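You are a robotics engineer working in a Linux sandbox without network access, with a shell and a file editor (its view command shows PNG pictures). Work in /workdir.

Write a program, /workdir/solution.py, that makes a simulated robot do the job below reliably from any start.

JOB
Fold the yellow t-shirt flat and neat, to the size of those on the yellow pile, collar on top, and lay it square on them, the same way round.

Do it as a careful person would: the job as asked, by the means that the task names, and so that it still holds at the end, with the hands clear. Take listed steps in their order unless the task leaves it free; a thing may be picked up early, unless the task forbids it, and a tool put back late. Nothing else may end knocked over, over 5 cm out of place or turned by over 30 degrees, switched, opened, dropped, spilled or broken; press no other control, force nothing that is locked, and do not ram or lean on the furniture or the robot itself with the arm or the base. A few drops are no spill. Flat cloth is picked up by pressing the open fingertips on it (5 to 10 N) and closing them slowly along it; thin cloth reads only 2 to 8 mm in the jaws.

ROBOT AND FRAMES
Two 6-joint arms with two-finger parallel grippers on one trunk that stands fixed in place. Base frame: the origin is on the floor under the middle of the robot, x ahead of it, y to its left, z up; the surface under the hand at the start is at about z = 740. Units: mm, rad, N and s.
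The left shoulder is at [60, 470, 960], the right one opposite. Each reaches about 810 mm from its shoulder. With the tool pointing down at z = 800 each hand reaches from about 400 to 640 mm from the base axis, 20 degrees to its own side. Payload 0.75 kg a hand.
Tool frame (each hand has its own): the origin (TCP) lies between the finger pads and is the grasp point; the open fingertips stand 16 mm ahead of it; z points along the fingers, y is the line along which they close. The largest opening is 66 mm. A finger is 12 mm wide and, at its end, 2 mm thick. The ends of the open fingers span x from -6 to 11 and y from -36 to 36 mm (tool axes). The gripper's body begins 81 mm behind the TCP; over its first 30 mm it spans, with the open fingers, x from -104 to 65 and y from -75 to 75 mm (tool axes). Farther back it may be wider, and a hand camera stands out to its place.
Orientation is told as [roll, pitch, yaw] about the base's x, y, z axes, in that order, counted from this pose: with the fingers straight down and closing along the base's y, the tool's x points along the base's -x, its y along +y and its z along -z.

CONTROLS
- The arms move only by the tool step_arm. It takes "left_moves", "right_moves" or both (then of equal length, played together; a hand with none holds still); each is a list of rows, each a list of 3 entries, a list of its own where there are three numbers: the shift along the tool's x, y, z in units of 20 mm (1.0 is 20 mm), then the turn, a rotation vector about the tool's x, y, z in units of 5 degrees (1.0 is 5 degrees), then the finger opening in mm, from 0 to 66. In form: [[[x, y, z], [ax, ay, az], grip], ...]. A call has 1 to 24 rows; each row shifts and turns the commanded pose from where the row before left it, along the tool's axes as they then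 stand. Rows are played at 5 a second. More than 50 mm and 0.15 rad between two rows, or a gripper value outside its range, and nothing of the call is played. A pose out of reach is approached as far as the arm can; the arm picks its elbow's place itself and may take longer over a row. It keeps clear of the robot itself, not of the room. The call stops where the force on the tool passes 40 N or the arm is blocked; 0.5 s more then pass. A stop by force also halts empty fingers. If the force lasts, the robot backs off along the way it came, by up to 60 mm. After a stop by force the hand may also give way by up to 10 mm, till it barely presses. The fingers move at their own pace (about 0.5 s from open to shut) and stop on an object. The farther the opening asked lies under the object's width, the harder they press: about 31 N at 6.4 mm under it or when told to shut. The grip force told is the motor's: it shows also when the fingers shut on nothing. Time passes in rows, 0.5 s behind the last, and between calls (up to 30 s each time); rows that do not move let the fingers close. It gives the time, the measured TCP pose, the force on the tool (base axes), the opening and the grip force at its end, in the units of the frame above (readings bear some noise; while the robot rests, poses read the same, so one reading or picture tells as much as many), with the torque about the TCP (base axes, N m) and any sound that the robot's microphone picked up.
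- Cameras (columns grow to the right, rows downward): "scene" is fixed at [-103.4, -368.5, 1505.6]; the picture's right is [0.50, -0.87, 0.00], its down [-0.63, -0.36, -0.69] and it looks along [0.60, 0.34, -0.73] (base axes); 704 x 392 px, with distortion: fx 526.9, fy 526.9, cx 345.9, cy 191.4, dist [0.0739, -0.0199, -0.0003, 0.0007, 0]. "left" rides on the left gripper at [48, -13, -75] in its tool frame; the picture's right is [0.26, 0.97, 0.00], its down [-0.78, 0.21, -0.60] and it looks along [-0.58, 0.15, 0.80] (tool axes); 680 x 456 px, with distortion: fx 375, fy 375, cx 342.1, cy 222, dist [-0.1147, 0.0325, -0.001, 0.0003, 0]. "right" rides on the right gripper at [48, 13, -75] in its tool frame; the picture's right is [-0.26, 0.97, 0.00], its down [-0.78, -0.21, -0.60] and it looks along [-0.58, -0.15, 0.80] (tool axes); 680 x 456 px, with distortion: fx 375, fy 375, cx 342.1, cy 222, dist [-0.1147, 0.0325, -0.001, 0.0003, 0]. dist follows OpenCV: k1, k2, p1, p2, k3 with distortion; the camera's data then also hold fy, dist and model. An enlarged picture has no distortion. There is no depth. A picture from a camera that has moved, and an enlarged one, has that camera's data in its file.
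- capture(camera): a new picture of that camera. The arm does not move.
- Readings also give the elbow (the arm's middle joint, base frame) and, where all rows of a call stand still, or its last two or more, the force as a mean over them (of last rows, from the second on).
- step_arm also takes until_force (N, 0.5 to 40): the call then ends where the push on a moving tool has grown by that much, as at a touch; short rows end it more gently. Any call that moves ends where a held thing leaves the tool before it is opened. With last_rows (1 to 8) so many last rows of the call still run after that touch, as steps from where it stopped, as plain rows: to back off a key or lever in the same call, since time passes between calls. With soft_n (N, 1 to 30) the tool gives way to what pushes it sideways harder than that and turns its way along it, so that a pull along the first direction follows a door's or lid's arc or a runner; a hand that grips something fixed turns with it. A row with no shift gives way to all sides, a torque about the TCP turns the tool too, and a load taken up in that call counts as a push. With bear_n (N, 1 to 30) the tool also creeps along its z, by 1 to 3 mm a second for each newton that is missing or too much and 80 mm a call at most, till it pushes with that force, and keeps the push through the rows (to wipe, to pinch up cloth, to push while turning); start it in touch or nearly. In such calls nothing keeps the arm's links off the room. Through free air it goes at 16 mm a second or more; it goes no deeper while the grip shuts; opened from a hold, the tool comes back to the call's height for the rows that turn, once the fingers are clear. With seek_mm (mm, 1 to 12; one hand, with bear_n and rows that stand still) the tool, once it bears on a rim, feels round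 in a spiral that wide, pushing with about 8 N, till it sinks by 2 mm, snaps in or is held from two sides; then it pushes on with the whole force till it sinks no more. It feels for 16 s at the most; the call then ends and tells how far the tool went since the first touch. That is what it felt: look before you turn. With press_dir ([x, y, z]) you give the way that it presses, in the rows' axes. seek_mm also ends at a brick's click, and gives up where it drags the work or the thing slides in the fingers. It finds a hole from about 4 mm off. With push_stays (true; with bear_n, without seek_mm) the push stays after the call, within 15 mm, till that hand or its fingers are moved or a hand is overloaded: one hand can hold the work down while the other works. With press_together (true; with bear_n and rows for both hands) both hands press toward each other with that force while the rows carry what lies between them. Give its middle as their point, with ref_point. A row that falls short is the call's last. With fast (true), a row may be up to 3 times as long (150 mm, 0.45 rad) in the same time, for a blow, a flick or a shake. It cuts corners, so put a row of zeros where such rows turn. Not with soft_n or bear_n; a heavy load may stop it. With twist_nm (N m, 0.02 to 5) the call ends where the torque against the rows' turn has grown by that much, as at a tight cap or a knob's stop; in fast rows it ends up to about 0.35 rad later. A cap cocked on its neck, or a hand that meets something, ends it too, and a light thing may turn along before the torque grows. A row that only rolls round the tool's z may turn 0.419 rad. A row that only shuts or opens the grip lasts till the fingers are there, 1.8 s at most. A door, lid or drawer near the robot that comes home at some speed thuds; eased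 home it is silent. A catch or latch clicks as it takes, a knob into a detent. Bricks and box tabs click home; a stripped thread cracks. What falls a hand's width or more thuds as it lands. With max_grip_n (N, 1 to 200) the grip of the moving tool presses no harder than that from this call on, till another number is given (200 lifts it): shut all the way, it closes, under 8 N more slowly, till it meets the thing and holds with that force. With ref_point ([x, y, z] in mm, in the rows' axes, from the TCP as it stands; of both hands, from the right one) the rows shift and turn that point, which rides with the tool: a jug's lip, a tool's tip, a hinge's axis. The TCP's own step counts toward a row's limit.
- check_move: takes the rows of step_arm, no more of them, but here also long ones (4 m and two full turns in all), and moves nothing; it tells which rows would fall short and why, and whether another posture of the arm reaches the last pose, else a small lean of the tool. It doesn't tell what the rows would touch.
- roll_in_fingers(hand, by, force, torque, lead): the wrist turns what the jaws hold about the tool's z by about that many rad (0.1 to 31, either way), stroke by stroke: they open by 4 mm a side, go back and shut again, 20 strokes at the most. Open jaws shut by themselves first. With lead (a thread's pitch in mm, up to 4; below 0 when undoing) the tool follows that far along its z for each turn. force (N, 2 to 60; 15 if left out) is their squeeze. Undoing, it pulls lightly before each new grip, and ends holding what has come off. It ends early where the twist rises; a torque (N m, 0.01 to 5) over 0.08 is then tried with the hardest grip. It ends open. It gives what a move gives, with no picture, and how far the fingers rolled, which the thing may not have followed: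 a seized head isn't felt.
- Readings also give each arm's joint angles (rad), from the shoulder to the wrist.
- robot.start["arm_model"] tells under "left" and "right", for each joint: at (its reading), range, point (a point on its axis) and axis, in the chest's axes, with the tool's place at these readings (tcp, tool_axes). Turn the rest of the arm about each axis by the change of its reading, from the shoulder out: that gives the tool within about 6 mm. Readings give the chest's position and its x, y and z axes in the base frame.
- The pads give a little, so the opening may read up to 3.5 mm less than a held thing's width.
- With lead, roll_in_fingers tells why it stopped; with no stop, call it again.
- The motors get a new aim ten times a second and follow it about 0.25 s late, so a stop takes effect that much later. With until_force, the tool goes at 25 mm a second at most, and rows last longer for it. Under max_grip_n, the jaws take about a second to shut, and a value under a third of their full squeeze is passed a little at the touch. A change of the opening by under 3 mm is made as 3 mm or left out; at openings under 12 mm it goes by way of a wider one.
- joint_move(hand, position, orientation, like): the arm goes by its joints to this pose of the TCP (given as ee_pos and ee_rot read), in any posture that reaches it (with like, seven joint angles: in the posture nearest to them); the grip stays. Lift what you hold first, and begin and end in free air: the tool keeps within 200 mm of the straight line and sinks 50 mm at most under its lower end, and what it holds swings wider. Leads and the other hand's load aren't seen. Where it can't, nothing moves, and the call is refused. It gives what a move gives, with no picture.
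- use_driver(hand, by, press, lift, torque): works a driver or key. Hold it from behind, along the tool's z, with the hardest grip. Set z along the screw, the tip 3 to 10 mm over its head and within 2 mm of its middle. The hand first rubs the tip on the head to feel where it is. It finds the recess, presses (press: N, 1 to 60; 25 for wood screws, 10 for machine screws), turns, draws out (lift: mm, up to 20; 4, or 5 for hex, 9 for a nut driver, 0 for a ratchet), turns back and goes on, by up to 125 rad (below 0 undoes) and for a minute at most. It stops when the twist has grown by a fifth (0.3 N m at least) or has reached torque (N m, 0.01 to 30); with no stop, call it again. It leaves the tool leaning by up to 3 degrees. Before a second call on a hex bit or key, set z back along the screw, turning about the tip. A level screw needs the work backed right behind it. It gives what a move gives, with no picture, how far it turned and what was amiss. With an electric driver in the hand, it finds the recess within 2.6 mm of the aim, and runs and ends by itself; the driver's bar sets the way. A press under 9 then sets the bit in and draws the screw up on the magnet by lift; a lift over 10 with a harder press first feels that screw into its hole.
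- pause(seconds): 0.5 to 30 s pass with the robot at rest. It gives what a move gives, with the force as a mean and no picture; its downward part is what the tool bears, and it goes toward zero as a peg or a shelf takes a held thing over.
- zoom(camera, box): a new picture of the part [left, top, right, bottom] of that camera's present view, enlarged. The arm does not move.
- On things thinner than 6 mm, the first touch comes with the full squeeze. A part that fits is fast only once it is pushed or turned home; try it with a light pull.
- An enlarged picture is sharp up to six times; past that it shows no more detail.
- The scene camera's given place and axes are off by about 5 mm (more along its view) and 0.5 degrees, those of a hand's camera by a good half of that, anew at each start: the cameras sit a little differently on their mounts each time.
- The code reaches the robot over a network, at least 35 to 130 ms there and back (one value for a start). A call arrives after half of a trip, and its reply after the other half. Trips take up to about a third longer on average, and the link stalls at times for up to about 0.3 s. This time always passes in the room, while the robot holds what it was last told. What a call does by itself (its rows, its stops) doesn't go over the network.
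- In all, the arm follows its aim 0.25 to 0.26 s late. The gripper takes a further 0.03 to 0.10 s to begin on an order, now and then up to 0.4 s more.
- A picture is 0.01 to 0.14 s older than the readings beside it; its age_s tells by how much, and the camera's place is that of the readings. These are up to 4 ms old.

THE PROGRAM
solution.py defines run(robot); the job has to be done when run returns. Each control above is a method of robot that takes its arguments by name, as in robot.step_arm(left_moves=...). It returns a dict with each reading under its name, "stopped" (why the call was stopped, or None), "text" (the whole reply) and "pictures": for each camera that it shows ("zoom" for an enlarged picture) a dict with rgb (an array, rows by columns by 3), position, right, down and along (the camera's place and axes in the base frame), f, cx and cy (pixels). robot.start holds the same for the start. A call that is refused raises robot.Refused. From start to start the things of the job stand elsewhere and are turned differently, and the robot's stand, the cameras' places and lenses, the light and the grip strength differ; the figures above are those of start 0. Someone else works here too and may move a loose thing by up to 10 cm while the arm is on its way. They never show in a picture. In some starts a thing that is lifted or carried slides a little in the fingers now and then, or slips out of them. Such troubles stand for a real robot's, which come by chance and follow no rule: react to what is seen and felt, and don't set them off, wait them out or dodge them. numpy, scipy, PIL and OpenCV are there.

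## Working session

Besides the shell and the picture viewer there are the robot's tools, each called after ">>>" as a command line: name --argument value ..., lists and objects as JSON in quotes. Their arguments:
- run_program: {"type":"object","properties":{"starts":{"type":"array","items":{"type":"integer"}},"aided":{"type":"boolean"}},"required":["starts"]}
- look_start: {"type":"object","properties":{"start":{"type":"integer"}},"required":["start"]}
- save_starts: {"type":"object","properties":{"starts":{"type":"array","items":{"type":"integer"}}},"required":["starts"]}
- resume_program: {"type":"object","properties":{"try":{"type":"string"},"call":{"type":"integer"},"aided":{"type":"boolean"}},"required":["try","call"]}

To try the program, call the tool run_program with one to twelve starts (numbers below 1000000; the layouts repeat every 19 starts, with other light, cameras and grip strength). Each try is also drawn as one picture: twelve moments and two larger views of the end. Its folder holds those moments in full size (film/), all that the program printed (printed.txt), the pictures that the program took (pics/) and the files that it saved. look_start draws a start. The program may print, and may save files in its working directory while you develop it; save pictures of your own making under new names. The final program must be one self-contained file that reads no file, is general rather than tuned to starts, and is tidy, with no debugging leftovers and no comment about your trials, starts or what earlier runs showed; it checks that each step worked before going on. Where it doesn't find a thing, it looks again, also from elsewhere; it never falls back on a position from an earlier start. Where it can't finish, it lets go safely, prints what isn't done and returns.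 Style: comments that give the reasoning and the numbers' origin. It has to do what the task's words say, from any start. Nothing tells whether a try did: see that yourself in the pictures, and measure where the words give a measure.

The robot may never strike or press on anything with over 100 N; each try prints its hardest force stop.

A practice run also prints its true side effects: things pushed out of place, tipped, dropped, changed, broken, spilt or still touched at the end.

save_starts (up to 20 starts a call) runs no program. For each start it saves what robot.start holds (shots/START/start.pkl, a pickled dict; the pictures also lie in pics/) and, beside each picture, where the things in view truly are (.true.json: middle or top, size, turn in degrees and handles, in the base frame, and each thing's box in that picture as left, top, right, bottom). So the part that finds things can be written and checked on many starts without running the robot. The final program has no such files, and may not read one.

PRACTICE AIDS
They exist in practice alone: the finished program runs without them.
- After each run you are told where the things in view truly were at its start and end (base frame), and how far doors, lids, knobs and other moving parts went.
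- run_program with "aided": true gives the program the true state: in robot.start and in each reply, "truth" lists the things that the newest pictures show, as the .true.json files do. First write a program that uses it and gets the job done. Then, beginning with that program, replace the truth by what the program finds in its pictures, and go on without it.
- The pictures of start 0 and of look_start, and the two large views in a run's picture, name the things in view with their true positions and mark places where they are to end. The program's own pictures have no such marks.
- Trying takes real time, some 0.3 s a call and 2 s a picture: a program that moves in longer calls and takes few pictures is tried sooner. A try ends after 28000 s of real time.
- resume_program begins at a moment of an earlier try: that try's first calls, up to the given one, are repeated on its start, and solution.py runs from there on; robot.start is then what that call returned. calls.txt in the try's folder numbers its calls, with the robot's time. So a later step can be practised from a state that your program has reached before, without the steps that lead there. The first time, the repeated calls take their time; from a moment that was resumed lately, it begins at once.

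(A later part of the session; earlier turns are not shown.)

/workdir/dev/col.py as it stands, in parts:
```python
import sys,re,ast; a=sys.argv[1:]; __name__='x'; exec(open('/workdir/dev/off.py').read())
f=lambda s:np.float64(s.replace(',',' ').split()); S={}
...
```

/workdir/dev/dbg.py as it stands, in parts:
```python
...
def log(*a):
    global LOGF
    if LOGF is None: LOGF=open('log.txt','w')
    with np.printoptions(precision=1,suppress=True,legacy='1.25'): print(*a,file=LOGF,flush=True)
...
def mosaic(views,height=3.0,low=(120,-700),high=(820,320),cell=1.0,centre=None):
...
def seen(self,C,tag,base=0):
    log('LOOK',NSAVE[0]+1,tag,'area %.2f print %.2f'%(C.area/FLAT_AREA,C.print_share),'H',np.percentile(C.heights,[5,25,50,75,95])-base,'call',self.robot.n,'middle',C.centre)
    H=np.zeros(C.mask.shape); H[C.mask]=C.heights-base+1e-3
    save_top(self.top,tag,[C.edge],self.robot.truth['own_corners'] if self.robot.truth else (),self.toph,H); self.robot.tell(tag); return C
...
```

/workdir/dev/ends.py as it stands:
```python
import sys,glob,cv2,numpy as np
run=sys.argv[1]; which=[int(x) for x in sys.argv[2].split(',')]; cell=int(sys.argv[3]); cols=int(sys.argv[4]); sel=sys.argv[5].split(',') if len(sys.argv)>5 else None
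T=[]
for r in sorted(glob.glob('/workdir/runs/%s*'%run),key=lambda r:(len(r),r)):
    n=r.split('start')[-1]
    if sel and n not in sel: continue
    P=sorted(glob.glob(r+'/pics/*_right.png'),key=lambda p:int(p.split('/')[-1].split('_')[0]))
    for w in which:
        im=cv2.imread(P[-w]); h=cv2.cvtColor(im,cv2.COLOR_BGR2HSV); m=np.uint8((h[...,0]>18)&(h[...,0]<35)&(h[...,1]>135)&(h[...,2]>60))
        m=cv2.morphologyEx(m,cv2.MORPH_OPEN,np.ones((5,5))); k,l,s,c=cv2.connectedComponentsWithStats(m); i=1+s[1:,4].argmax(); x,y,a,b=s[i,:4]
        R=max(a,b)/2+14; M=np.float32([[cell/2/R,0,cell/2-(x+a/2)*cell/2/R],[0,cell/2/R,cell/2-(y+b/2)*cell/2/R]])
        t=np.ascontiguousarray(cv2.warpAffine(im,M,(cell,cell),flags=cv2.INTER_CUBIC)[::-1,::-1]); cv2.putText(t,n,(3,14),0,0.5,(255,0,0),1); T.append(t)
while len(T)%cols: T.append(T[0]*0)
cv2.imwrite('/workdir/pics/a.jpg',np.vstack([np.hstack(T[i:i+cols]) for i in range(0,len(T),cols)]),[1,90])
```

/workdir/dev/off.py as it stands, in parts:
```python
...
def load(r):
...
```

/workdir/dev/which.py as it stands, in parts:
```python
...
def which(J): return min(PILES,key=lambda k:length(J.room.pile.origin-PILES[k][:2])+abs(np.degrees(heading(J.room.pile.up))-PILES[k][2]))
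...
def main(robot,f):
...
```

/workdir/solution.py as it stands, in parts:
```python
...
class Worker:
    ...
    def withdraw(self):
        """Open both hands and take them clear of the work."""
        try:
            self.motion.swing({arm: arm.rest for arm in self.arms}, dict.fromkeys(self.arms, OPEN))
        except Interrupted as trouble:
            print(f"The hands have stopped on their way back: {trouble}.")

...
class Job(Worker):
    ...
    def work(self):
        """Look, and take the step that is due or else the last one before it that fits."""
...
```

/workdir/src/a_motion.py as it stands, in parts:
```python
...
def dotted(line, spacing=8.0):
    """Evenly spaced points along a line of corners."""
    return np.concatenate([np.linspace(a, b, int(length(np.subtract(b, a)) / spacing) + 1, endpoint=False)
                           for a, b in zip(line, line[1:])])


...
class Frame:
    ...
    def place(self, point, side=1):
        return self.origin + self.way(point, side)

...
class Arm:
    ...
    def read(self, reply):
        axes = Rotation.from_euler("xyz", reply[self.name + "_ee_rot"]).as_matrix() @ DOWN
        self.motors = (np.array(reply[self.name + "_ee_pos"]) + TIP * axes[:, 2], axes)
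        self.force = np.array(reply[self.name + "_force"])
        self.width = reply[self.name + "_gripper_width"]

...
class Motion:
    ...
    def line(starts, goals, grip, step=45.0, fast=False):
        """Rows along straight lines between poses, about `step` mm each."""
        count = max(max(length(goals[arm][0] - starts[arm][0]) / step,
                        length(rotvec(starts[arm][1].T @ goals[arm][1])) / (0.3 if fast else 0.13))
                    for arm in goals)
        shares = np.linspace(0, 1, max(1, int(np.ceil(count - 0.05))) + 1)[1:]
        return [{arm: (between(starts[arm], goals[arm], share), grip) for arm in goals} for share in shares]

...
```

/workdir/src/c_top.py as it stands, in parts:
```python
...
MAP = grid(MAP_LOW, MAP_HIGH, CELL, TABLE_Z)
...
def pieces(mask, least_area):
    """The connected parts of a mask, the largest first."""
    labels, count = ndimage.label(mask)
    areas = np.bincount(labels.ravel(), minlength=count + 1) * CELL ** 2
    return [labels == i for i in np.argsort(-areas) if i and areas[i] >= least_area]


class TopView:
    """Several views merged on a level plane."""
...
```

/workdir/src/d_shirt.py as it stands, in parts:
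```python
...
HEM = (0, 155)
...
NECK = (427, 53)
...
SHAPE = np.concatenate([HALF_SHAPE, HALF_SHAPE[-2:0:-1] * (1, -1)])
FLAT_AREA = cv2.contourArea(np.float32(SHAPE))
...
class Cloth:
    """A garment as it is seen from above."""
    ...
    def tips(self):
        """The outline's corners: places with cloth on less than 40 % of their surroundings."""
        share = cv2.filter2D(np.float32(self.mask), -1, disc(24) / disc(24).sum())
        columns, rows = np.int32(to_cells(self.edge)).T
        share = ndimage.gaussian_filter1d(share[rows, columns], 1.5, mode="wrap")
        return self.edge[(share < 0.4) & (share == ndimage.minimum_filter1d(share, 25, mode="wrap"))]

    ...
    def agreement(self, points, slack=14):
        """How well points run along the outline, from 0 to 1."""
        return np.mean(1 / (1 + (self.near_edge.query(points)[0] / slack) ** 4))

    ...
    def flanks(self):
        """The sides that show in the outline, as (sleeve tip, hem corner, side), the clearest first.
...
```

```bash
cd /workdir && sed -n 105,122p dev/dbg.py; cat > dev/h1.py <<'EOF'
MOVES=26
def go(J):
    log('VAR',which(J)); J.work(); J.withdraw()
def run(robot): main(robot,go)
EOF
cp solution.py old/solution_055.py
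```

```text
    q=_cal(self,t,v); log('cal',t,round(q,2),[np.degrees(a.offset) for a in self.arms]); pickle.dump([(a.offset,a.mount) for a in self.arms],open('offsets.pkl','wb')); return q
Worker.calibrate=_c
_plan=Motion.plan
def _p(self,arms,closings,stations):
    t=time.process_time()
    try: poses,cost=_plan(self,arms,closings,stations)
    except Unreachable as e: log('  unreachable',e,np.array(stations[-1].tips).round().tolist()); raise
    log('  plan cost %.2f cpu %.1f'%(cost,time.process_time()-t),[(a.name[0],'off',np.degrees(wrap(heading(poses[0][a][1][:,1])-heading(c),np.pi)).round(),'z0',poses[0][a][1][:2,2],'z1',poses[-1][a][1][:2,2]) for a,c in zip(arms,closings)],'to',np.array(stations[-1].tips).round().astype(int).tolist())
    return poses,cost
Motion.plan=_p
FILM=[0,0]
_play=Motion.play
def _pl(self,rows,fast=False):
    if not FILM[0] or len(rows)<10 or not any(g==0 for _,g in rows[0].values()): return _play(self,rows,fast)
    for i in range(0,len(rows),FILM[0]):
        _play(self,rows[i:i+FILM[0]],fast); snap(self)
def snap(M):
    p=M.robot.capture(camera='scene')['pictures']['scene']; FILM[1]+=1
```

>>> run_program --starts '[2000,2001,2002,2003,2004,2005,2006,2007,2008,2009,2010,2011]'

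```text
start 2000: the program ran to its end; ended at 387 s after 304 calls; force stops 0; side effects: none; picture: runs/055_start2000/film.png
truly, at the start (base frame, mm): yellow t-shirt middle [458.0, -106.0, 762.0], its own corners (two of the hem, then the upper outer ends) [[420.0, -146.0, 743.0], [460.0, -99.0, 742.0], [512.0, -152.0, 741.0], [375.0, -15.0, 742.0]], the middle of its top edge [488.0, -57.0, 742.0], 22% lying open; folded yellow t-shirt middle [522.0, -367.0, 771.0], turned -103.0 degrees; folded yellow t-shirt middle [518.0, -378.0, 750.0], turned -106.0 degrees
truly, at the end (base frame, mm): yellow t-shirt middle [506.0, -363.0, 795.0], its own corners (two of the hem, then the upper outer ends) [[593.0, -337.0, 791.0], [594.0, -382.0, 789.0], [556.0, -351.0, 790.0], [481.0, -358.0, 792.0]], the middle of its top edge [614.0, -383.0, 783.0], 27% lying open; folded yellow t-shirt middle [522.0, -367.0, 771.0], turned -103.0 degrees; folded yellow t-shirt middle [518.0, -378.0, 750.0], turned -106.0 degrees
truly, parts that move: fourth bench drawer slides from 0 (shut) to 360 (open) mm: 0 at the start, 0 to 0 on the way, 0 at the end
Looking again: the pinch has not taken all layers.

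start 2001: the program ran to its end; ended at 355 s after 286 calls; force stops 0; side effects: none; picture: runs/055_start2001/film.png
truly, at the start (base frame, mm): yellow t-shirt middle [345.0, -165.0, 762.0], its own corners (two of the hem, then the upper outer ends) [[308.0, -206.0, 743.0], [346.0, -158.0, 742.0], [400.0, -208.0, 741.0], [258.0, -77.0, 742.0]], the middle of its top edge [372.0, -114.0, 742.0], 22% lying open; folded yellow t-shirt middle [487.0, -441.0, 771.0], turned -118.0 degrees; folded yellow t-shirt middle [480.0, -443.0, 750.0], turned -120.0 degrees
truly, at the end (base frame, mm): yellow t-shirt middle [473.0, -432.0, 794.0], its own corners (two of the hem, then the upper outer ends) [[564.0, -435.0, 793.0], [551.0, -475.0, 788.0], [535.0, -425.0, 803.0], [450.0, -413.0, 791.0]], the middle of its top edge [570.0, -484.0, 785.0], 28% lying open; folded yellow t-shirt middle [488.0, -444.0, 771.0], turned -117.0 degrees; folded yellow t-shirt middle [480.0, -443.0, 750.0], turned -120.0 degrees; carton leaflet middle [739.0, 500.0, 1001.0], turned -90.0 degrees
truly, parts that move: fourth bench drawer slides from 0 (shut) to 360 (open) mm: 0 at the start, 0 to 0 on the way, 0 at the end
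Looking again: the pinch has not taken all layers.

start 2002: the program ran to its end; ended at 1894 s after 1247 calls; force stops 1, the hardest at 40 N; side effects: none; picture: runs/055_start2002/film.png
truly, at the start (base frame, mm): yellow t-shirt middle [384.0, -96.0, 762.0], its own corners (two of the hem, then the upper outer ends) [[337.0, -125.0, 743.0], [387.0, -90.0, 742.0], [424.0, -154.0, 741.0], [327.0, 13.0, 742.0]], the middle of its top edge [425.0, -56.0, 742.0], 22% lying open; folded yellow t-shirt middle [462.0, -498.0, 771.0], turned -109.0 degrees; folded yellow t-shirt middle [457.0, -504.0, 750.0], turned -112.0 degrees
truly, at the end (base frame, mm): yellow t-shirt middle [454.0, -495.0, 795.0], its own corners (two of the hem, then the upper outer ends) [[535.0, -515.0, 792.0], [520.0, -578.0, 786.0], [510.0, -466.0, 806.0], [450.0, -508.0, 790.0]], the middle of its top edge [561.0, -523.0, 783.0], 27% lying open; folded yellow t-shirt middle [457.0, -504.0, 750.0], turned -112.0 degrees
truly, parts that move: fourth bench drawer slides from 0 (shut) to 360 (open) mm: 0 at the start, 0 to 0 on the way, 0 at the end
Looking again: stopped in row 3 (right hand): the force on the tool passed its limit at 40 N (the readings are from after the stop); the commanded pose is now the measured one.

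start 2003: the program ran to its end; ended at 364 s after 285 calls; force stops 0; side effects: none; picture: runs/055_start2003/film.png
truly, at the start (base frame, mm): yellow t-shirt middle [367.0, -153.0, 762.0], its own corners (two of the hem, then the upper outer ends) [[312.0, -158.0, 743.0], [373.0, -149.0, 742.0], [377.0, -223.0, 741.0], [365.0, -30.0, 742.0]], the middle of its top edge [422.0, -136.0, 742.0], 22% lying open; folded yellow t-shirt middle [360.0, -464.0, 771.0], turned -116.0 degrees; folded yellow t-shirt middle [353.0, -466.0, 750.0], turned -119.0 degrees
truly, at the end (base frame, mm): yellow t-shirt middle [359.0, -452.0, 795.0], its own corners (two of the hem, then the upper outer ends) [[463.0, -465.0, 790.0], [440.0, -513.0, 788.0], [398.0, -445.0, 803.0], [338.0, -452.0, 795.0]], the middle of its top edge [453.0, -500.0, 794.0], 27% lying open; folded yellow t-shirt middle [360.0, -463.0, 771.0], turned -116.0 degrees; folded yellow t-shirt middle [353.0, -466.0, 750.0], turned -119.0 degrees
truly, parts that move: fourth bench drawer slides from 0 (shut) to 360 (open) mm: 0 at the start, 0 to 0 on the way, 0 at the end

start 2004: the program ran to its end; ended at 371 s after 294 calls; force stops 0; side effects: none; picture: runs/055_start2004/film.png
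truly, at the start (base frame, mm): yellow t-shirt middle [301.0, -127.0, 762.0], its own corners (two of the hem, then the upper outer ends) [[256.0, -160.0, 743.0], [304.0, -120.0, 742.0], [345.0, -181.0, 741.0], [234.0, -23.0, 742.0]], the middle of its top edge [339.0, -83.0, 742.0], 22% lying open; folded yellow t-shirt middle [369.0, -387.0, 771.0], turned -79.0 degrees; folded yellow t-shirt middle [371.0, -389.0, 750.0], turned -81.0 degrees
truly, at the end (base frame, mm): yellow t-shirt middle [355.0, -383.0, 794.0], its own corners (two of the hem, then the upper outer ends) [[445.0, -359.0, 790.0], [471.0, -423.0, 790.0], [368.0, -350.0, 795.0], [349.0, -399.0, 786.0]], the middle of its top edge [458.0, -360.0, 790.0], 26% lying open; folded yellow t-shirt middle [369.0, -387.0, 771.0], turned -79.0 degrees; folded yellow t-shirt middle [371.0, -389.0, 750.0], turned -81.0 degrees

start 2005: the program ran to its end; ended at 373 s after 312 calls; force stops 0; side effects: none; picture: runs/055_start2005/film.png
truly, at the start (base frame, mm): yellow t-shirt middle [323.0, -136.0, 762.0], its own corners (two of the hem, then the upper outer ends) [[267.0, -139.0, 743.0], [329.0, -132.0, 742.0], [330.0, -206.0, 741.0], [325.0, -13.0, 742.0]], the middle of its top edge [378.0, -121.0, 742.0], 22% lying open; folded yellow t-shirt middle [334.0, -489.0, 771.0], turned -85.0 degrees; folded yellow t-shirt middle [336.0, -495.0, 750.0], turned -88.0 degrees
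truly, at the end (base frame, mm): yellow t-shirt middle [324.0, -485.0, 793.0], its own corners (two of the hem, then the upper outer ends) [[417.0, -427.0, 792.0], [413.0, -481.0, 788.0], [370.0, -445.0, 797.0], [329.0, -524.0, 790.0]], the middle of its top edge [433.0, -471.0, 785.0], 28% lying open; folded yellow t-shirt middle [335.0, -489.0, 771.0], turned -86.0 degrees; carton leaflet middle [689.0, 550.0, 1001.0], turned -90.0 degrees; folded yellow t-shirt middle [336.0, -495.0, 750.0], turned -88.0 degrees
truly, parts that move: fourth bench drawer slides from 0 (shut) to 360 (open) mm: 0 at the start, 0 to 0 on the way, 0 at the end

start 2006: the program ran to its end; ended at 414 s after 332 calls; force stops 0; side effects: none; picture: runs/055_start2006/film.png
truly, at the start (base frame, mm): yellow t-shirt middle [335.0, -106.0, 762.0], its own corners (two of the hem, then the upper outer ends) [[298.0, -147.0, 743.0], [336.0, -99.0, 742.0], [390.0, -149.0, 741.0], [248.0, -18.0, 741.0]], the middle of its top edge [362.0, -55.0, 742.0], 21% lying open; folded yellow t-shirt middle [341.0, -536.0, 771.0], turned -81.0 degrees; folded yellow t-shirt middle [344.0, -539.0, 750.0], turned -84.0 degrees
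truly, at the end (base frame, mm): yellow t-shirt middle [333.0, -534.0, 794.0], its own corners (two of the hem, then the upper outer ends) [[432.0, -482.0, 792.0], [419.0, -541.0, 787.0], [371.0, -495.0, 805.0], [324.0, -573.0, 790.0]], the middle of its top edge [431.0, -512.0, 796.0], 26% lying open; folded yellow t-shirt middle [341.0, -536.0, 771.0], turned -81.0 degrees; folded yellow t-shirt middle [344.0, -539.0, 750.0], turned -84.0 degrees
truly, parts that move: fourth bench drawer slides from 0 (shut) to 360 (open) mm: 0 at the start, 0 to 0 on the way, 0 at the end
Looking again: the pinch has not taken all layers.

start 2007: the program ran to its end; ended at 326 s after 260 calls; force stops 0; side effects: none; picture: runs/055_start2007/film.png
truly, at the start (base frame, mm): yellow t-shirt middle [363.0, -113.0, 762.0], its own corners (two of the hem, then the upper outer ends) [[310.0, -129.0, 743.0], [368.0, -108.0, 742.0], [387.0, -179.0, 741.0], [336.0, 7.0, 742.0]], the middle of its top edge [414.0, -85.0, 742.0], 22% lying open; folded yellow t-shirt middle [346.0, -441.0, 771.0], turned -59.0 degrees
truly, at the end (base frame, mm): yellow t-shirt middle [341.0, -445.0, 794.0], its own corners (two of the hem, then the upper outer ends) [[416.0, -369.0, 792.0], [431.0, -407.0, 788.0], [369.0, -397.0, 803.0], [353.0, -461.0, 790.0]], the middle of its top edge [427.0, -384.0, 794.0], 27% lying open; folded yellow t-shirt middle [346.0, -441.0, 771.0], turned -59.0 degrees; carton leaflet middle [689.0, 550.0, 1001.0], turned -90.0 degrees; folded yellow t-shirt middle [348.0, -452.0, 750.0], turned -62.0 degrees

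start 2008: the program ran to its end; ended at 384 s after 301 calls; force stops 0; side effects: none; picture: runs/055_start2008/film.png
truly, at the start (base frame, mm): yellow t-shirt middle [472.0, -122.0, 762.0], its own corners (two of the hem, then the upper outer ends) [[429.0, -156.0, 743.0], [475.0, -115.0, 742.0], [519.0, -174.0, 741.0], [402.0, -21.0, 742.0]], the middle of its top edge [508.0, -77.0, 742.0], 22% lying open; folded yellow t-shirt middle [529.0, -413.0, 771.0], turned -101.0 degrees; folded yellow t-shirt middle [526.0, -425.0, 750.0], turned -103.0 degrees
truly, at the end (base frame, mm): yellow t-shirt middle [521.0, -417.0, 795.0], its own corners (two of the hem, then the upper outer ends) [[639.0, -373.0, 792.0], [606.0, -450.0, 787.0], [546.0, -446.0, 791.0], [497.0, -450.0, 793.0]], the middle of its top edge [628.0, -411.0, 792.0], 27% lying open; folded yellow t-shirt middle [530.0, -413.0, 771.0], turned -101.0 degrees; folded yellow t-shirt middle [526.0, -425.0, 750.0], turned -103.0 degrees
truly, parts that move: fourth bench drawer slides from 0 (shut) to 360 (open) mm: 0 at the start, 0 to 0 on the way, 0 at the end

start 2009: the program ran to its end; ended at 337 s after 273 calls; force stops 0; side effects: none; picture: runs/055_start2009/film.png
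truly, at the start (base frame, mm): yellow t-shirt middle [439.0, -24.0, 762.0], its own corners (two of the hem, then the upper outer ends) [[384.0, -33.0, 743.0], [444.0, -20.0, 742.0], [453.0, -93.0, 741.0], [429.0, 98.0, 742.0]], the middle of its top edge [493.0, -3.0, 742.0], 22% lying open; folded yellow t-shirt middle [413.0, -460.0, 771.0], turned -84.0 degrees; folded yellow t-shirt middle [415.0, -465.0, 750.0], turned -86.0 degrees
truly, at the end (base frame, mm): yellow t-shirt middle [395.0, -455.0, 794.0], its own corners (two of the hem, then the upper outer ends) [[489.0, -406.0, 791.0], [497.0, -470.0, 788.0], [422.0, -422.0, 795.0], [368.0, -467.0, 786.0]], the middle of its top edge [500.0, -433.0, 790.0], 27% lying open; folded yellow t-shirt middle [413.0, -460.0, 771.0], turned -84.0 degrees; folded yellow t-shirt middle [415.0, -465.0, 750.0], turned -86.0 degrees
truly, parts that move: fourth bench drawer slides from 0 (shut) to 360 (open) mm: 0 at the start, 0 to 0 on the way, 0 at the end

start 2010: the program ran to its end; ended at 351 s after 267 calls; force stops 0; side effects: none; picture: runs/055_start2010/film.png
truly, at the start (base frame, mm): yellow t-shirt middle [464.0, -120.0, 762.0], its own corners (two of the hem, then the upper outer ends) [[413.0, -142.0, 743.0], [469.0, -115.0, 742.0], [495.0, -183.0, 741.0], [425.0, -4.0, 742.0]], the middle of its top edge [511.0, -87.0, 742.0], 22% lying open; folded yellow t-shirt middle [484.0, -454.0, 771.0], turned -99.0 degrees; folded yellow t-shirt middle [481.0, -468.0, 750.0], turned -102.0 degrees
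truly, at the end (base frame, mm): yellow t-shirt middle [470.0, -450.0, 794.0], its own corners (two of the hem, then the upper outer ends) [[573.0, -469.0, 789.0], [579.0, -512.0, 787.0], [484.0, -395.0, 795.0], [482.0, -469.0, 789.0]], the middle of its top edge [566.0, -482.0, 798.0], 26% lying open; folded yellow t-shirt middle [484.0, -454.0, 771.0], turned -99.0 degrees; folded yellow t-shirt middle [481.0, -468.0, 750.0], turned -102.0 degrees
truly, parts that move: fourth bench drawer slides from 0 (shut) to 360 (open) mm: 0 at the start, 0 to 0 on the way, 0 at the end

start 2011: the program ran to its end; ended at 364 s after 289 calls; force stops 0; side effects: none; picture: runs/055_start2011/film.png
truly, at the start (base frame, mm): yellow t-shirt middle [316.0, -34.0, 762.0], its own corners (two of the hem, then the upper outer ends) [[268.0, -61.0, 743.0], [320.0, -28.0, 742.0], [353.0, -94.0, 741.0], [265.0, 78.0, 742.0]], the middle of its top edge [360.0, 4.0, 742.0], 22% lying open; folded yellow t-shirt middle [408.0, -484.0, 771.0], turned -86.0 degrees; folded yellow t-shirt middle [410.0, -490.0, 750.0], turned -88.0 degrees
truly, at the end (base frame, mm): yellow t-shirt middle [396.0, -482.0, 794.0], its own corners (two of the hem, then the upper outer ends) [[497.0, -421.0, 792.0], [478.0, -499.0, 787.0], [418.0, -473.0, 795.0], [360.0, -493.0, 795.0]], the middle of its top edge [498.0, -483.0, 788.0], 27% lying open; folded yellow t-shirt middle [408.0, -484.0, 771.0], turned -86.0 degrees; carton leaflet middle [689.0, 550.0, 1001.0], turned -90.0 degrees; folded yellow t-shirt middle [410.0, -490.0, 750.0], turned -88.0 degrees
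```

```bash
cd /workdir; python3 dev/meas.py last 055_start
```

```text
2000 320 pile [225. 188.] size [221. 193.] off [-5. -3.] turn 4 miss 14 bulge 3 lump 8 H [27. 35.] print [  3. -17.] 
2001 302 pile [224. 190.] size [225. 201.] off [-4. -2.] turn 3 miss 13 bulge 3 lump 9 H [25. 34.] print [  2. -14.] 
2002 1269 pile [225. 189.] size [226. 196.] off [ 2. -1.] turn 2 miss 9 bulge 8 lump 10 H [26. 35.] print [ 1. -2.] 
2003 304 pile [225. 189.] size [218. 201.] off [4. 6.] turn -2 miss 15 bulge 4 lump 9 H [25. 34.] print [ -5. -18.] 
2004 310 pile [226. 189.] size [216. 196.] off [-2.  1.] turn -1 miss 9 bulge 4 lump 8 H [26. 35.] print [-1.  4.] 
2005 327 pile [224. 189.] size [219. 205.] off [2. 5.] turn 1 miss 14 bulge 7 lump 12 H [23. 35.] print [  1. -10.] 
2006 349 pile [225. 189.] size [219. 198.] off [1. 0.] turn -4 miss 11 bulge 5 lump 9 H [26. 35.] print [-4. -9.] 
2007 277 pile [224. 190.] size [220. 195.] off [ 2. -3.] turn -1 miss 8 bulge 3 lump 8 H [25. 33.] print [-8. -7.] 
2008 315 pile [226. 190.] size [220. 203.] off [ 2. -4.] turn -2 miss 13 bulge 7 lump 12 H [26. 37.] print [-2. -7.] 
2009 291 pile [226. 189.] size [218. 194.] off [-6.  4.] turn 2 miss 13 bulge 2 lump 6 H [24. 31.] print [-2. -7.] 
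2010 285 pile [225. 189.] size [220. 188.] off [-5. -3.] turn -1 miss 9 bulge 3 lump 7 H [26. 33.] print [-12.  -4.] 
2011 307 pile [225. 189.] size [216. 207.] off [-1.  1.] turn 2 miss 14 bulge 3 lump 8 H [25. 33.] print [ -1. -14.] 
```

View /workdir/pics/a.jpg

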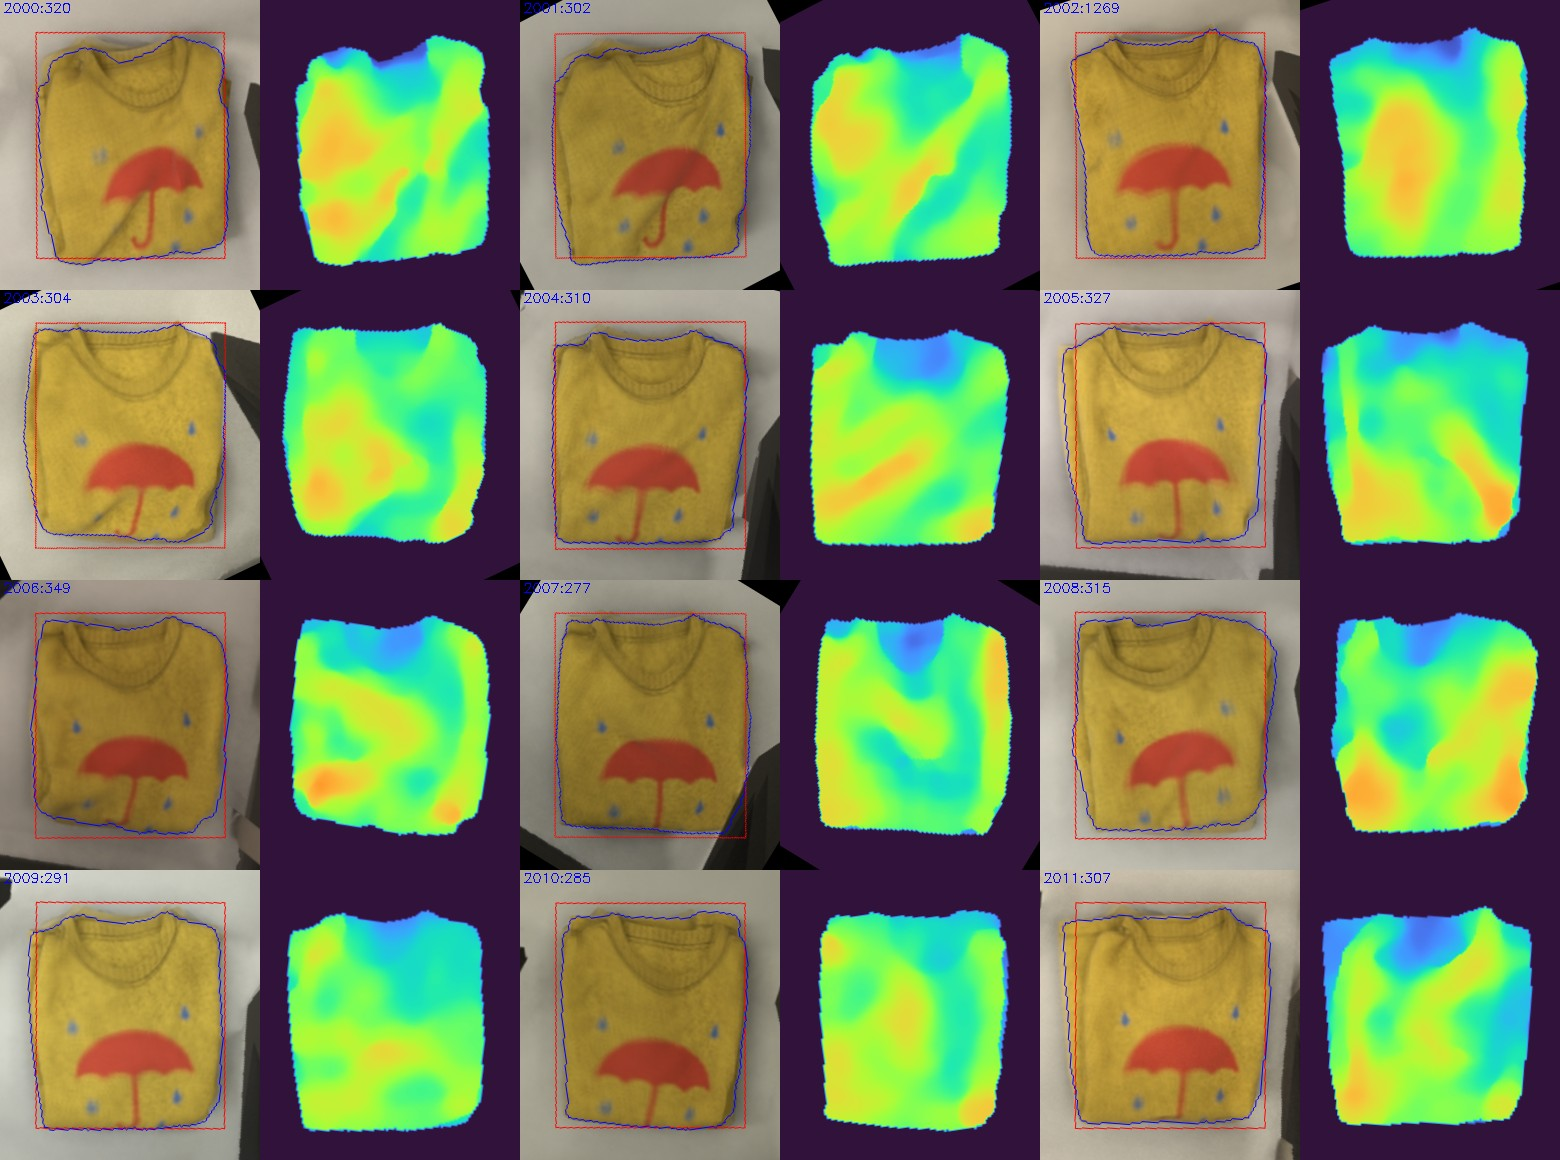

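```bash
cd /workdir && cat dev/off.py; python3 dev/ends.py 055 4 390 4; cp pics/a.jpg pics/b.jpg; time python3 dev/off.py 12 130 055_start2002 | tail -3
```

```text
# offline top views of a clean run
import sys,glob,json,cv2,numpy as np,pickle,os
src=''.join(open(f).read() for f in sorted(glob.glob('/workdir/src/*.py'))); exec(src)
log=lambda *a:None; draw=lambda *a,**k:None
d=open('/workdir/dev/dbg.py').read(); exec(d[d.index('def mosaic'):d.index('NSAVE=')])
def load(r):
    st={'chest position':[0,0,960.1],'arm_model':{h:{'point':[[60,470*g,0]]*3+[[60,470*g,305.9]]*2+[[360,470*g,305.9]]*2,'tcp':[559.8,470*g,305.9]} for h,g in(('left',1),('right',-1))}}
    for h in HANDS: st.update({h+'_ee_rot':[0,0,0],h+'_ee_pos':[400,0,1000],h+'_force':[0,0,0],h+'_gripper_width':66})
    arms={h:Arm(h,st) for h in HANDS}; V=[]
    for p in sorted(glob.glob(r+'/pics/*.png'),key=lambda p:int(p.split('/')[-1].split('_')[0])):
        n,h=p.split('/')[-1][:-4].split('_'); n=int(n)
        if n==0: continue
        j=json.load(open(p[:-4]+'.json')); j['rgb']=cv2.imread(p)[...,::-1]
        if h=='scene': V.append((n,None)); continue
        a=arms[h]; g=a.side; M=np.column_stack([[0.26*g,0.97,0],[-0.78,0.21*g,-0.6],[-0.58,0.15*g,0.8]]); u,_,w=np.linalg.svd(M); M=u@w
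        C=np.column_stack([j['right'],j['down'],j['along']]); u,_,w=np.linalg.svd(C); ax=u@w@M.T
        a.motors=(np.array(j['position'])-ax@[48,-13*g,-91],ax); V.append((n,View(j,a)))
    A=list(arms.values())
    if os.path.exists(r+'/off.pkl'):
        for a,(o,m) in zip(A,pickle.load(open(r+'/off.pkl','rb'))): a.offset,a.mount=o,m
    else:
        fit_offsets(A,[v for n,v in V if v][:20]); pickle.dump([(a.offset,a.mount) for a in A],open(r+'/off.pkl','wb'))
    for n,v in V:
        if v: v.correct()
    looks=[(V[i][0],[v for _,v in V[i-4:i]]) for i in range(4,len(V)) if V[i][1] is None and all(v for _,v in V[i-4:i]) and V[i-2][1].arm.name=='left']
    return V,looks
if __name__=='__main__':
    T=[]
    for r in sys.argv[3:]:
        V,looks=load('/workdir/runs/'+r)
        for n,vs in looks:
            t=np.ascontiguousarray(mosaic(vs,low=(170,-420),high=(760,240),cell=660/int(sys.argv[2]))[::-1,::-1,::-1]); cv2.putText(t,str(n),(3,12),0,0.45,(255,0,0),1); T.append(t)
    cols=int(sys.argv[1])
    while len(T)%cols: T.append(T[0]*0)
    cv2.imwrite('/workdir/pics/a.jpg',np.vstack([np.hstack(T[i:i+cols]) for i in range(0,len(T),cols)]),[1,88])
real	0m11.097s
user	0m10.409s
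sys	0m1.624s
```

View /workdir/pics/b.jpg

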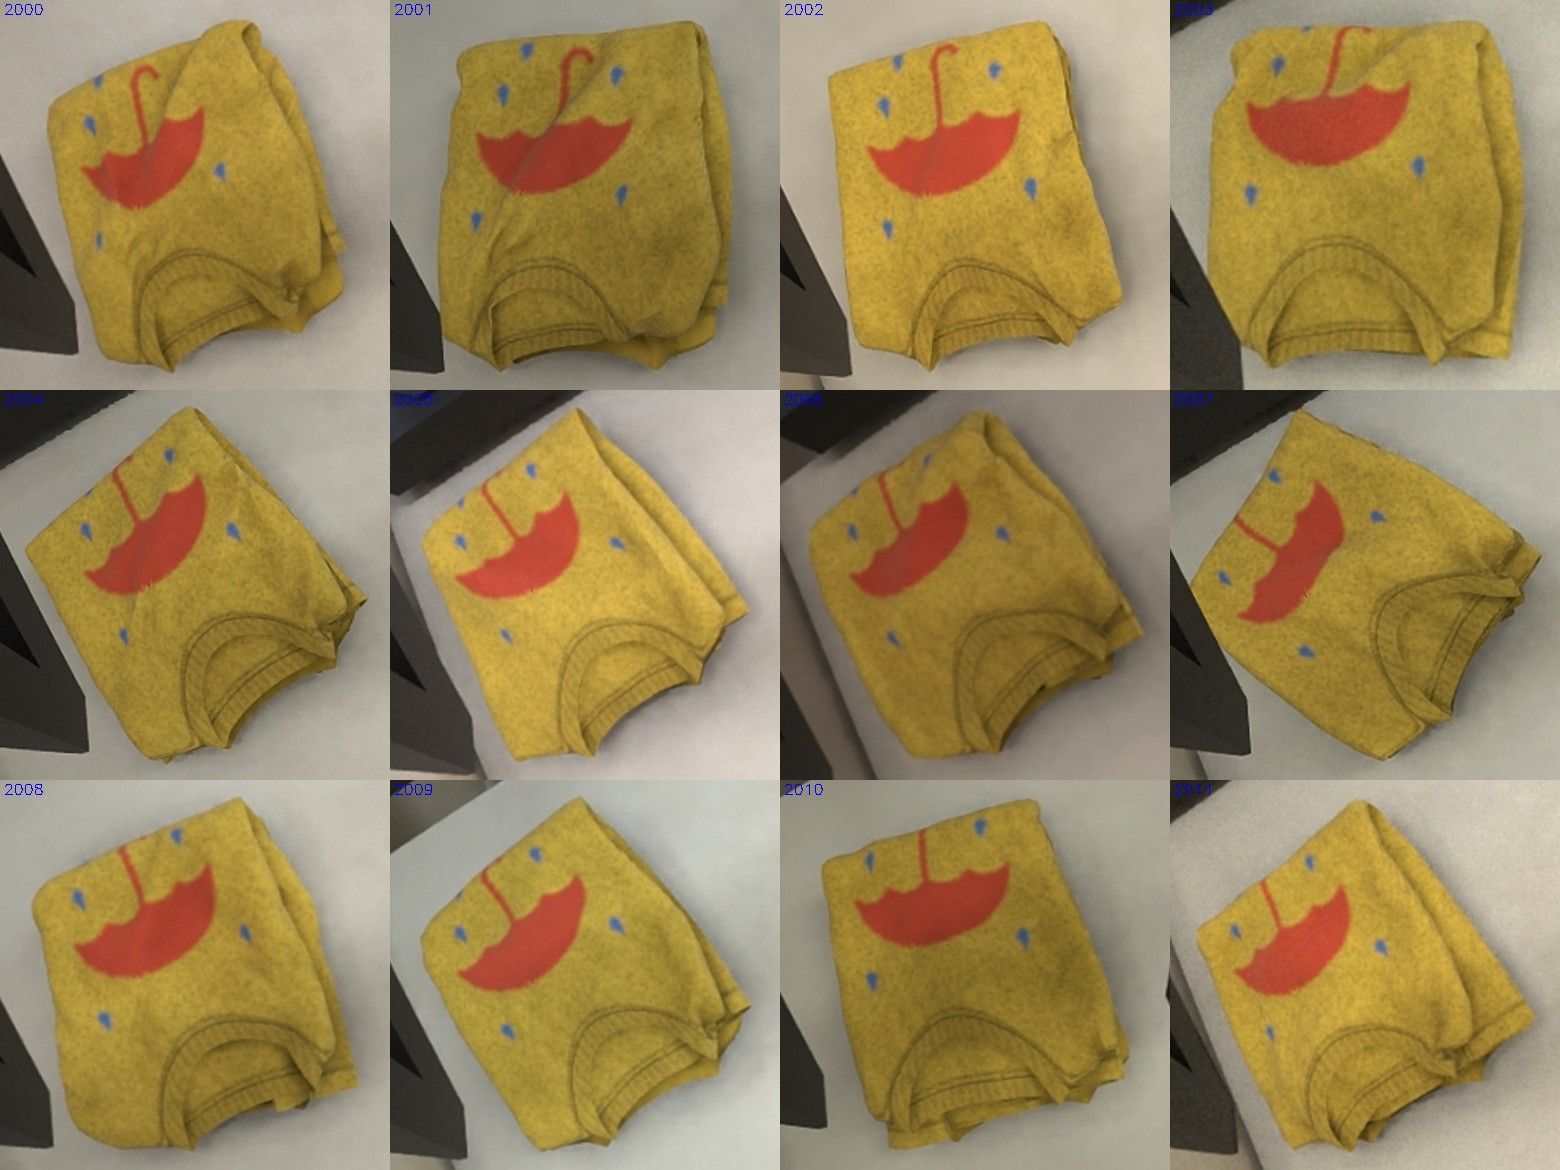

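View /workdir/pics/a.jpg

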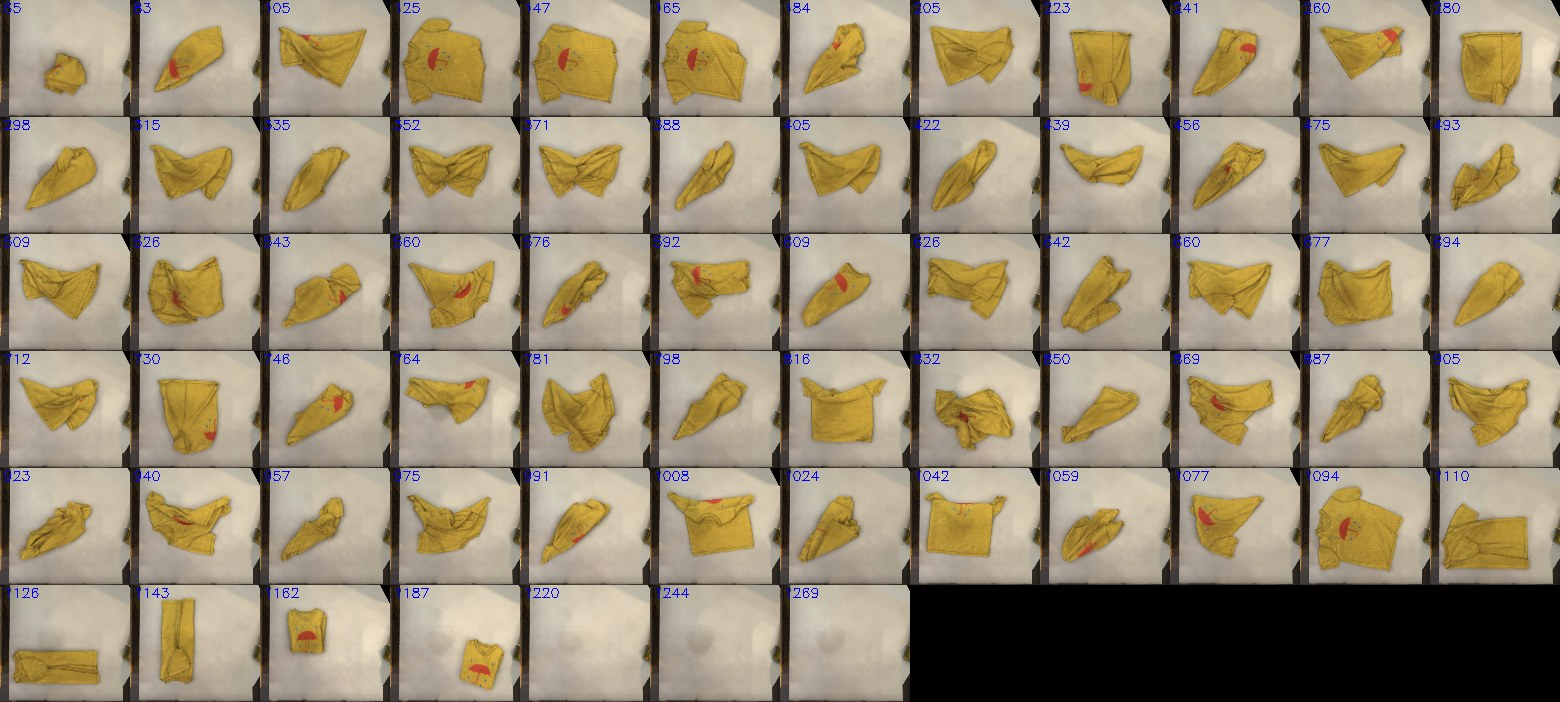

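```bash
cd /workdir && cat > dev/some.py <<'EOF'
import sys; a=sys.argv; sys.argv=['x']; __name__='x'; exec(open('/workdir/dev/off.py').read())
r=a[1]; ns=[int(x) for x in a[4:]]; cols=int(a[2]); px=int(a[3])
V,looks=load('/workdir/runs/'+r); T=[]
for n,vs in looks:
    if ns and n not in ns: continue
    cell=660/px
    t=np.ascontiguousarray(mosaic(vs,low=(170,-420),high=(760,240),cell=cell)[::-1,::-1,::-1]); cv2.putText(t,str(n),(3,12),0,0.45,(255,0,0),1)
    P=lambda p:(int((240-p[1])/cell),int((760-p[0])/cell))
    top=TopView(vs); m=pieces(top.cloth&(MAP[...,1]<200)&(MAP[...,1]>-370),8000)[0]; c=Cloth(m,top.red,np.zeros(m.shape,np.float32))
    sh=c.flat_shape; cv2.polylines(t,[np.int32([P(p) for p in sh.place(SHAPE)])],True,(255,0,0),1)
    for p in c.tips(): cv2.circle(t,P(p),3,(0,0,255),1)
    log=print
    print(n,'area %.2f'%(c.area/FLAT_AREA),'hem',c.near_edge.query(sh.place(HEM,-1))[0].round(),'sh',[c.agreement(sh.place(dotted([(412, 0), NECK, (398, 100)]), -1), 18 + 4 * k).round(2) for k in (1,2,3)],end=' ')
    for s,h,sd in c.flanks(): cv2.line(t,P(s),P(h),(0,160,0),1)
    T.append(t)
while len(T)%cols: T.append(T[0]*0)
cv2.imwrite('/workdir/pics/a.jpg',np.vstack([np.hstack(T[i:i+cols]) for i in range(0,len(T),cols)]),[1,88])
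EOF
python3 dev/some.py 055_start2002 4 390 125 147 165 205 223 260 315 405 660 816 1008 1042
```

```text
Traceback (most recent call last):
  File "/workdir/dev/some.py", line 13, in <module>
    print(n,'area %.2f'%(c.area/FLAT_AREA),'hem',c.near_edge.query(sh.place(HEM,-1))[0].round(),'sh',[c.agreement(sh.place(dotted([(412, 0), NECK, (398, 100)]), -1), 18 + 4 * k).round(2) for k in (1,2,3)],end=' ')
                                                 ^^^^^^^^^^^^^^^^^^^^^^^^^^^^^^^^^^^^^^^^^^^^
AttributeError: 'float' object has no attribute 'round'
```

View /workdir/pics/a.jpg

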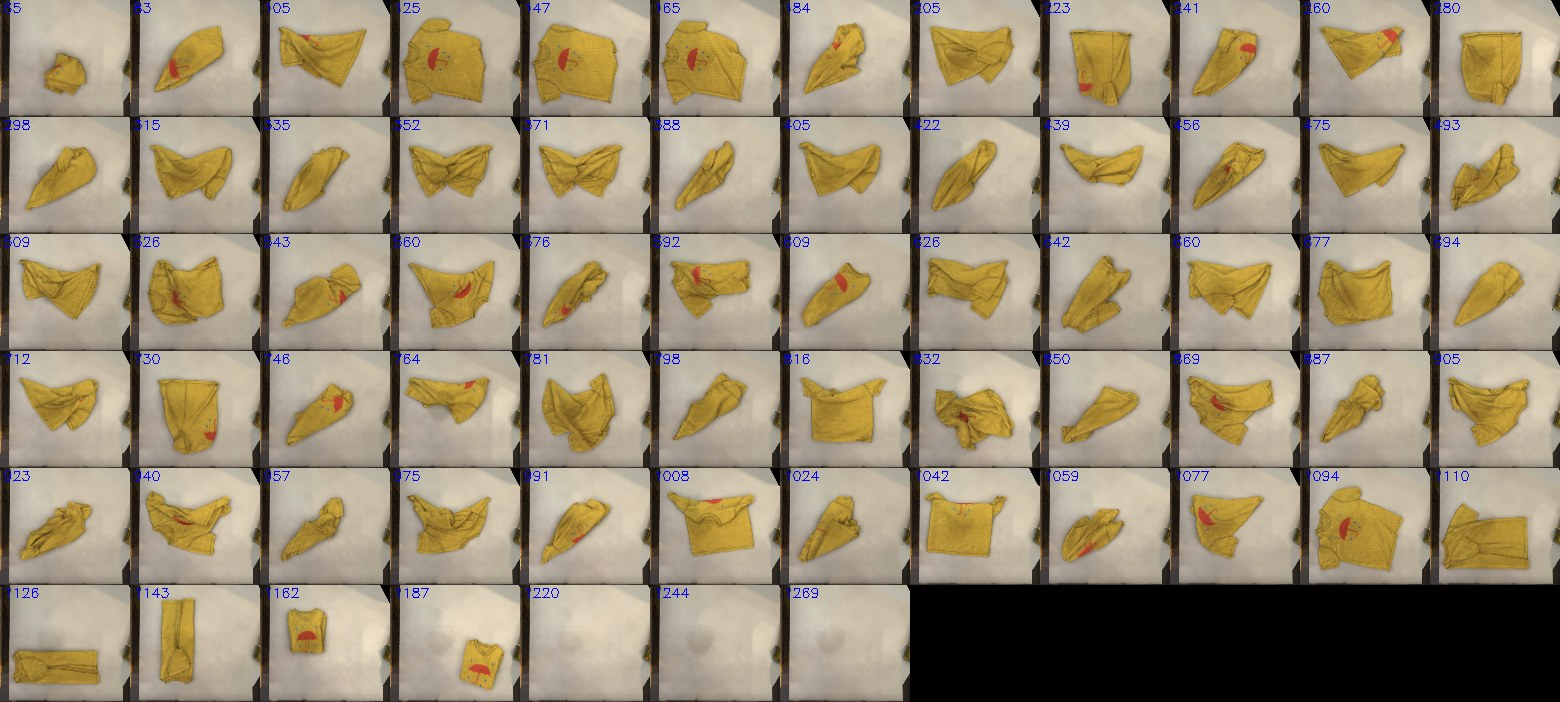

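```bash
cd /workdir && sed -i 's/c.near_edge.query(sh.place(HEM,-1))\[0\].round()/round(c.near_edge.query(sh.place(HEM,-1))[0])/; s/\[c.agreement(\(.*\)).round(2) for k/[float(c.agreement(\1).round(2)) for k/' dev/some.py && python3 dev/some.py 055_start2002 4 390 125 147 165 205 223 260 315 405 660 816 1008 1042 && echo ok
```

```text
125 area 0.97 hem 65 sh [0.99, 0.99, 1.0]   flanks [0.74, 0.32, 0.21]
147 area 0.96 hem 45 sh [0.99, 1.0, 1.0]   flanks [0.78, 0.34, 0.23]
165 area 0.94 hem 76 sh [1.0, 1.0, 1.0]   flanks [0.5, 0.35, 0.21]
205 area 0.66 hem 14 sh [0.33, 0.46, 0.58]   flanks [0.24, 0.22, 0.2]
223 area 0.67 hem 9 sh [0.01, 0.01, 0.02]   flanks [0.31, 0.26, 0.21]
260 area 0.46 hem 2 sh [0.02, 0.03, 0.05]   flanks [0.32, 0.23, 0.2]
315 area 0.55 hem 12 sh [0.55, 0.64, 0.72]   flanks []
405 area 0.51 hem 11 sh [0.05, 0.09, 0.15]   flanks []
660 area 0.61 hem 18 sh [0.17, 0.22, 0.26]   flanks [0.27, 0.23, 0.19]
816 area 0.67 hem 10 sh [0.0, 0.0, 0.0]   flanks [0.59, 0.57, 0.25]
1008 area 0.67 hem 1 sh [0.0, 0.0, 0.0]   flanks [0.4, 0.28, 0.25]
1042 area 0.67 hem 9 sh [0.0, 0.0, 0.0]   flanks [0.37, 0.25, 0.24]
ok
```

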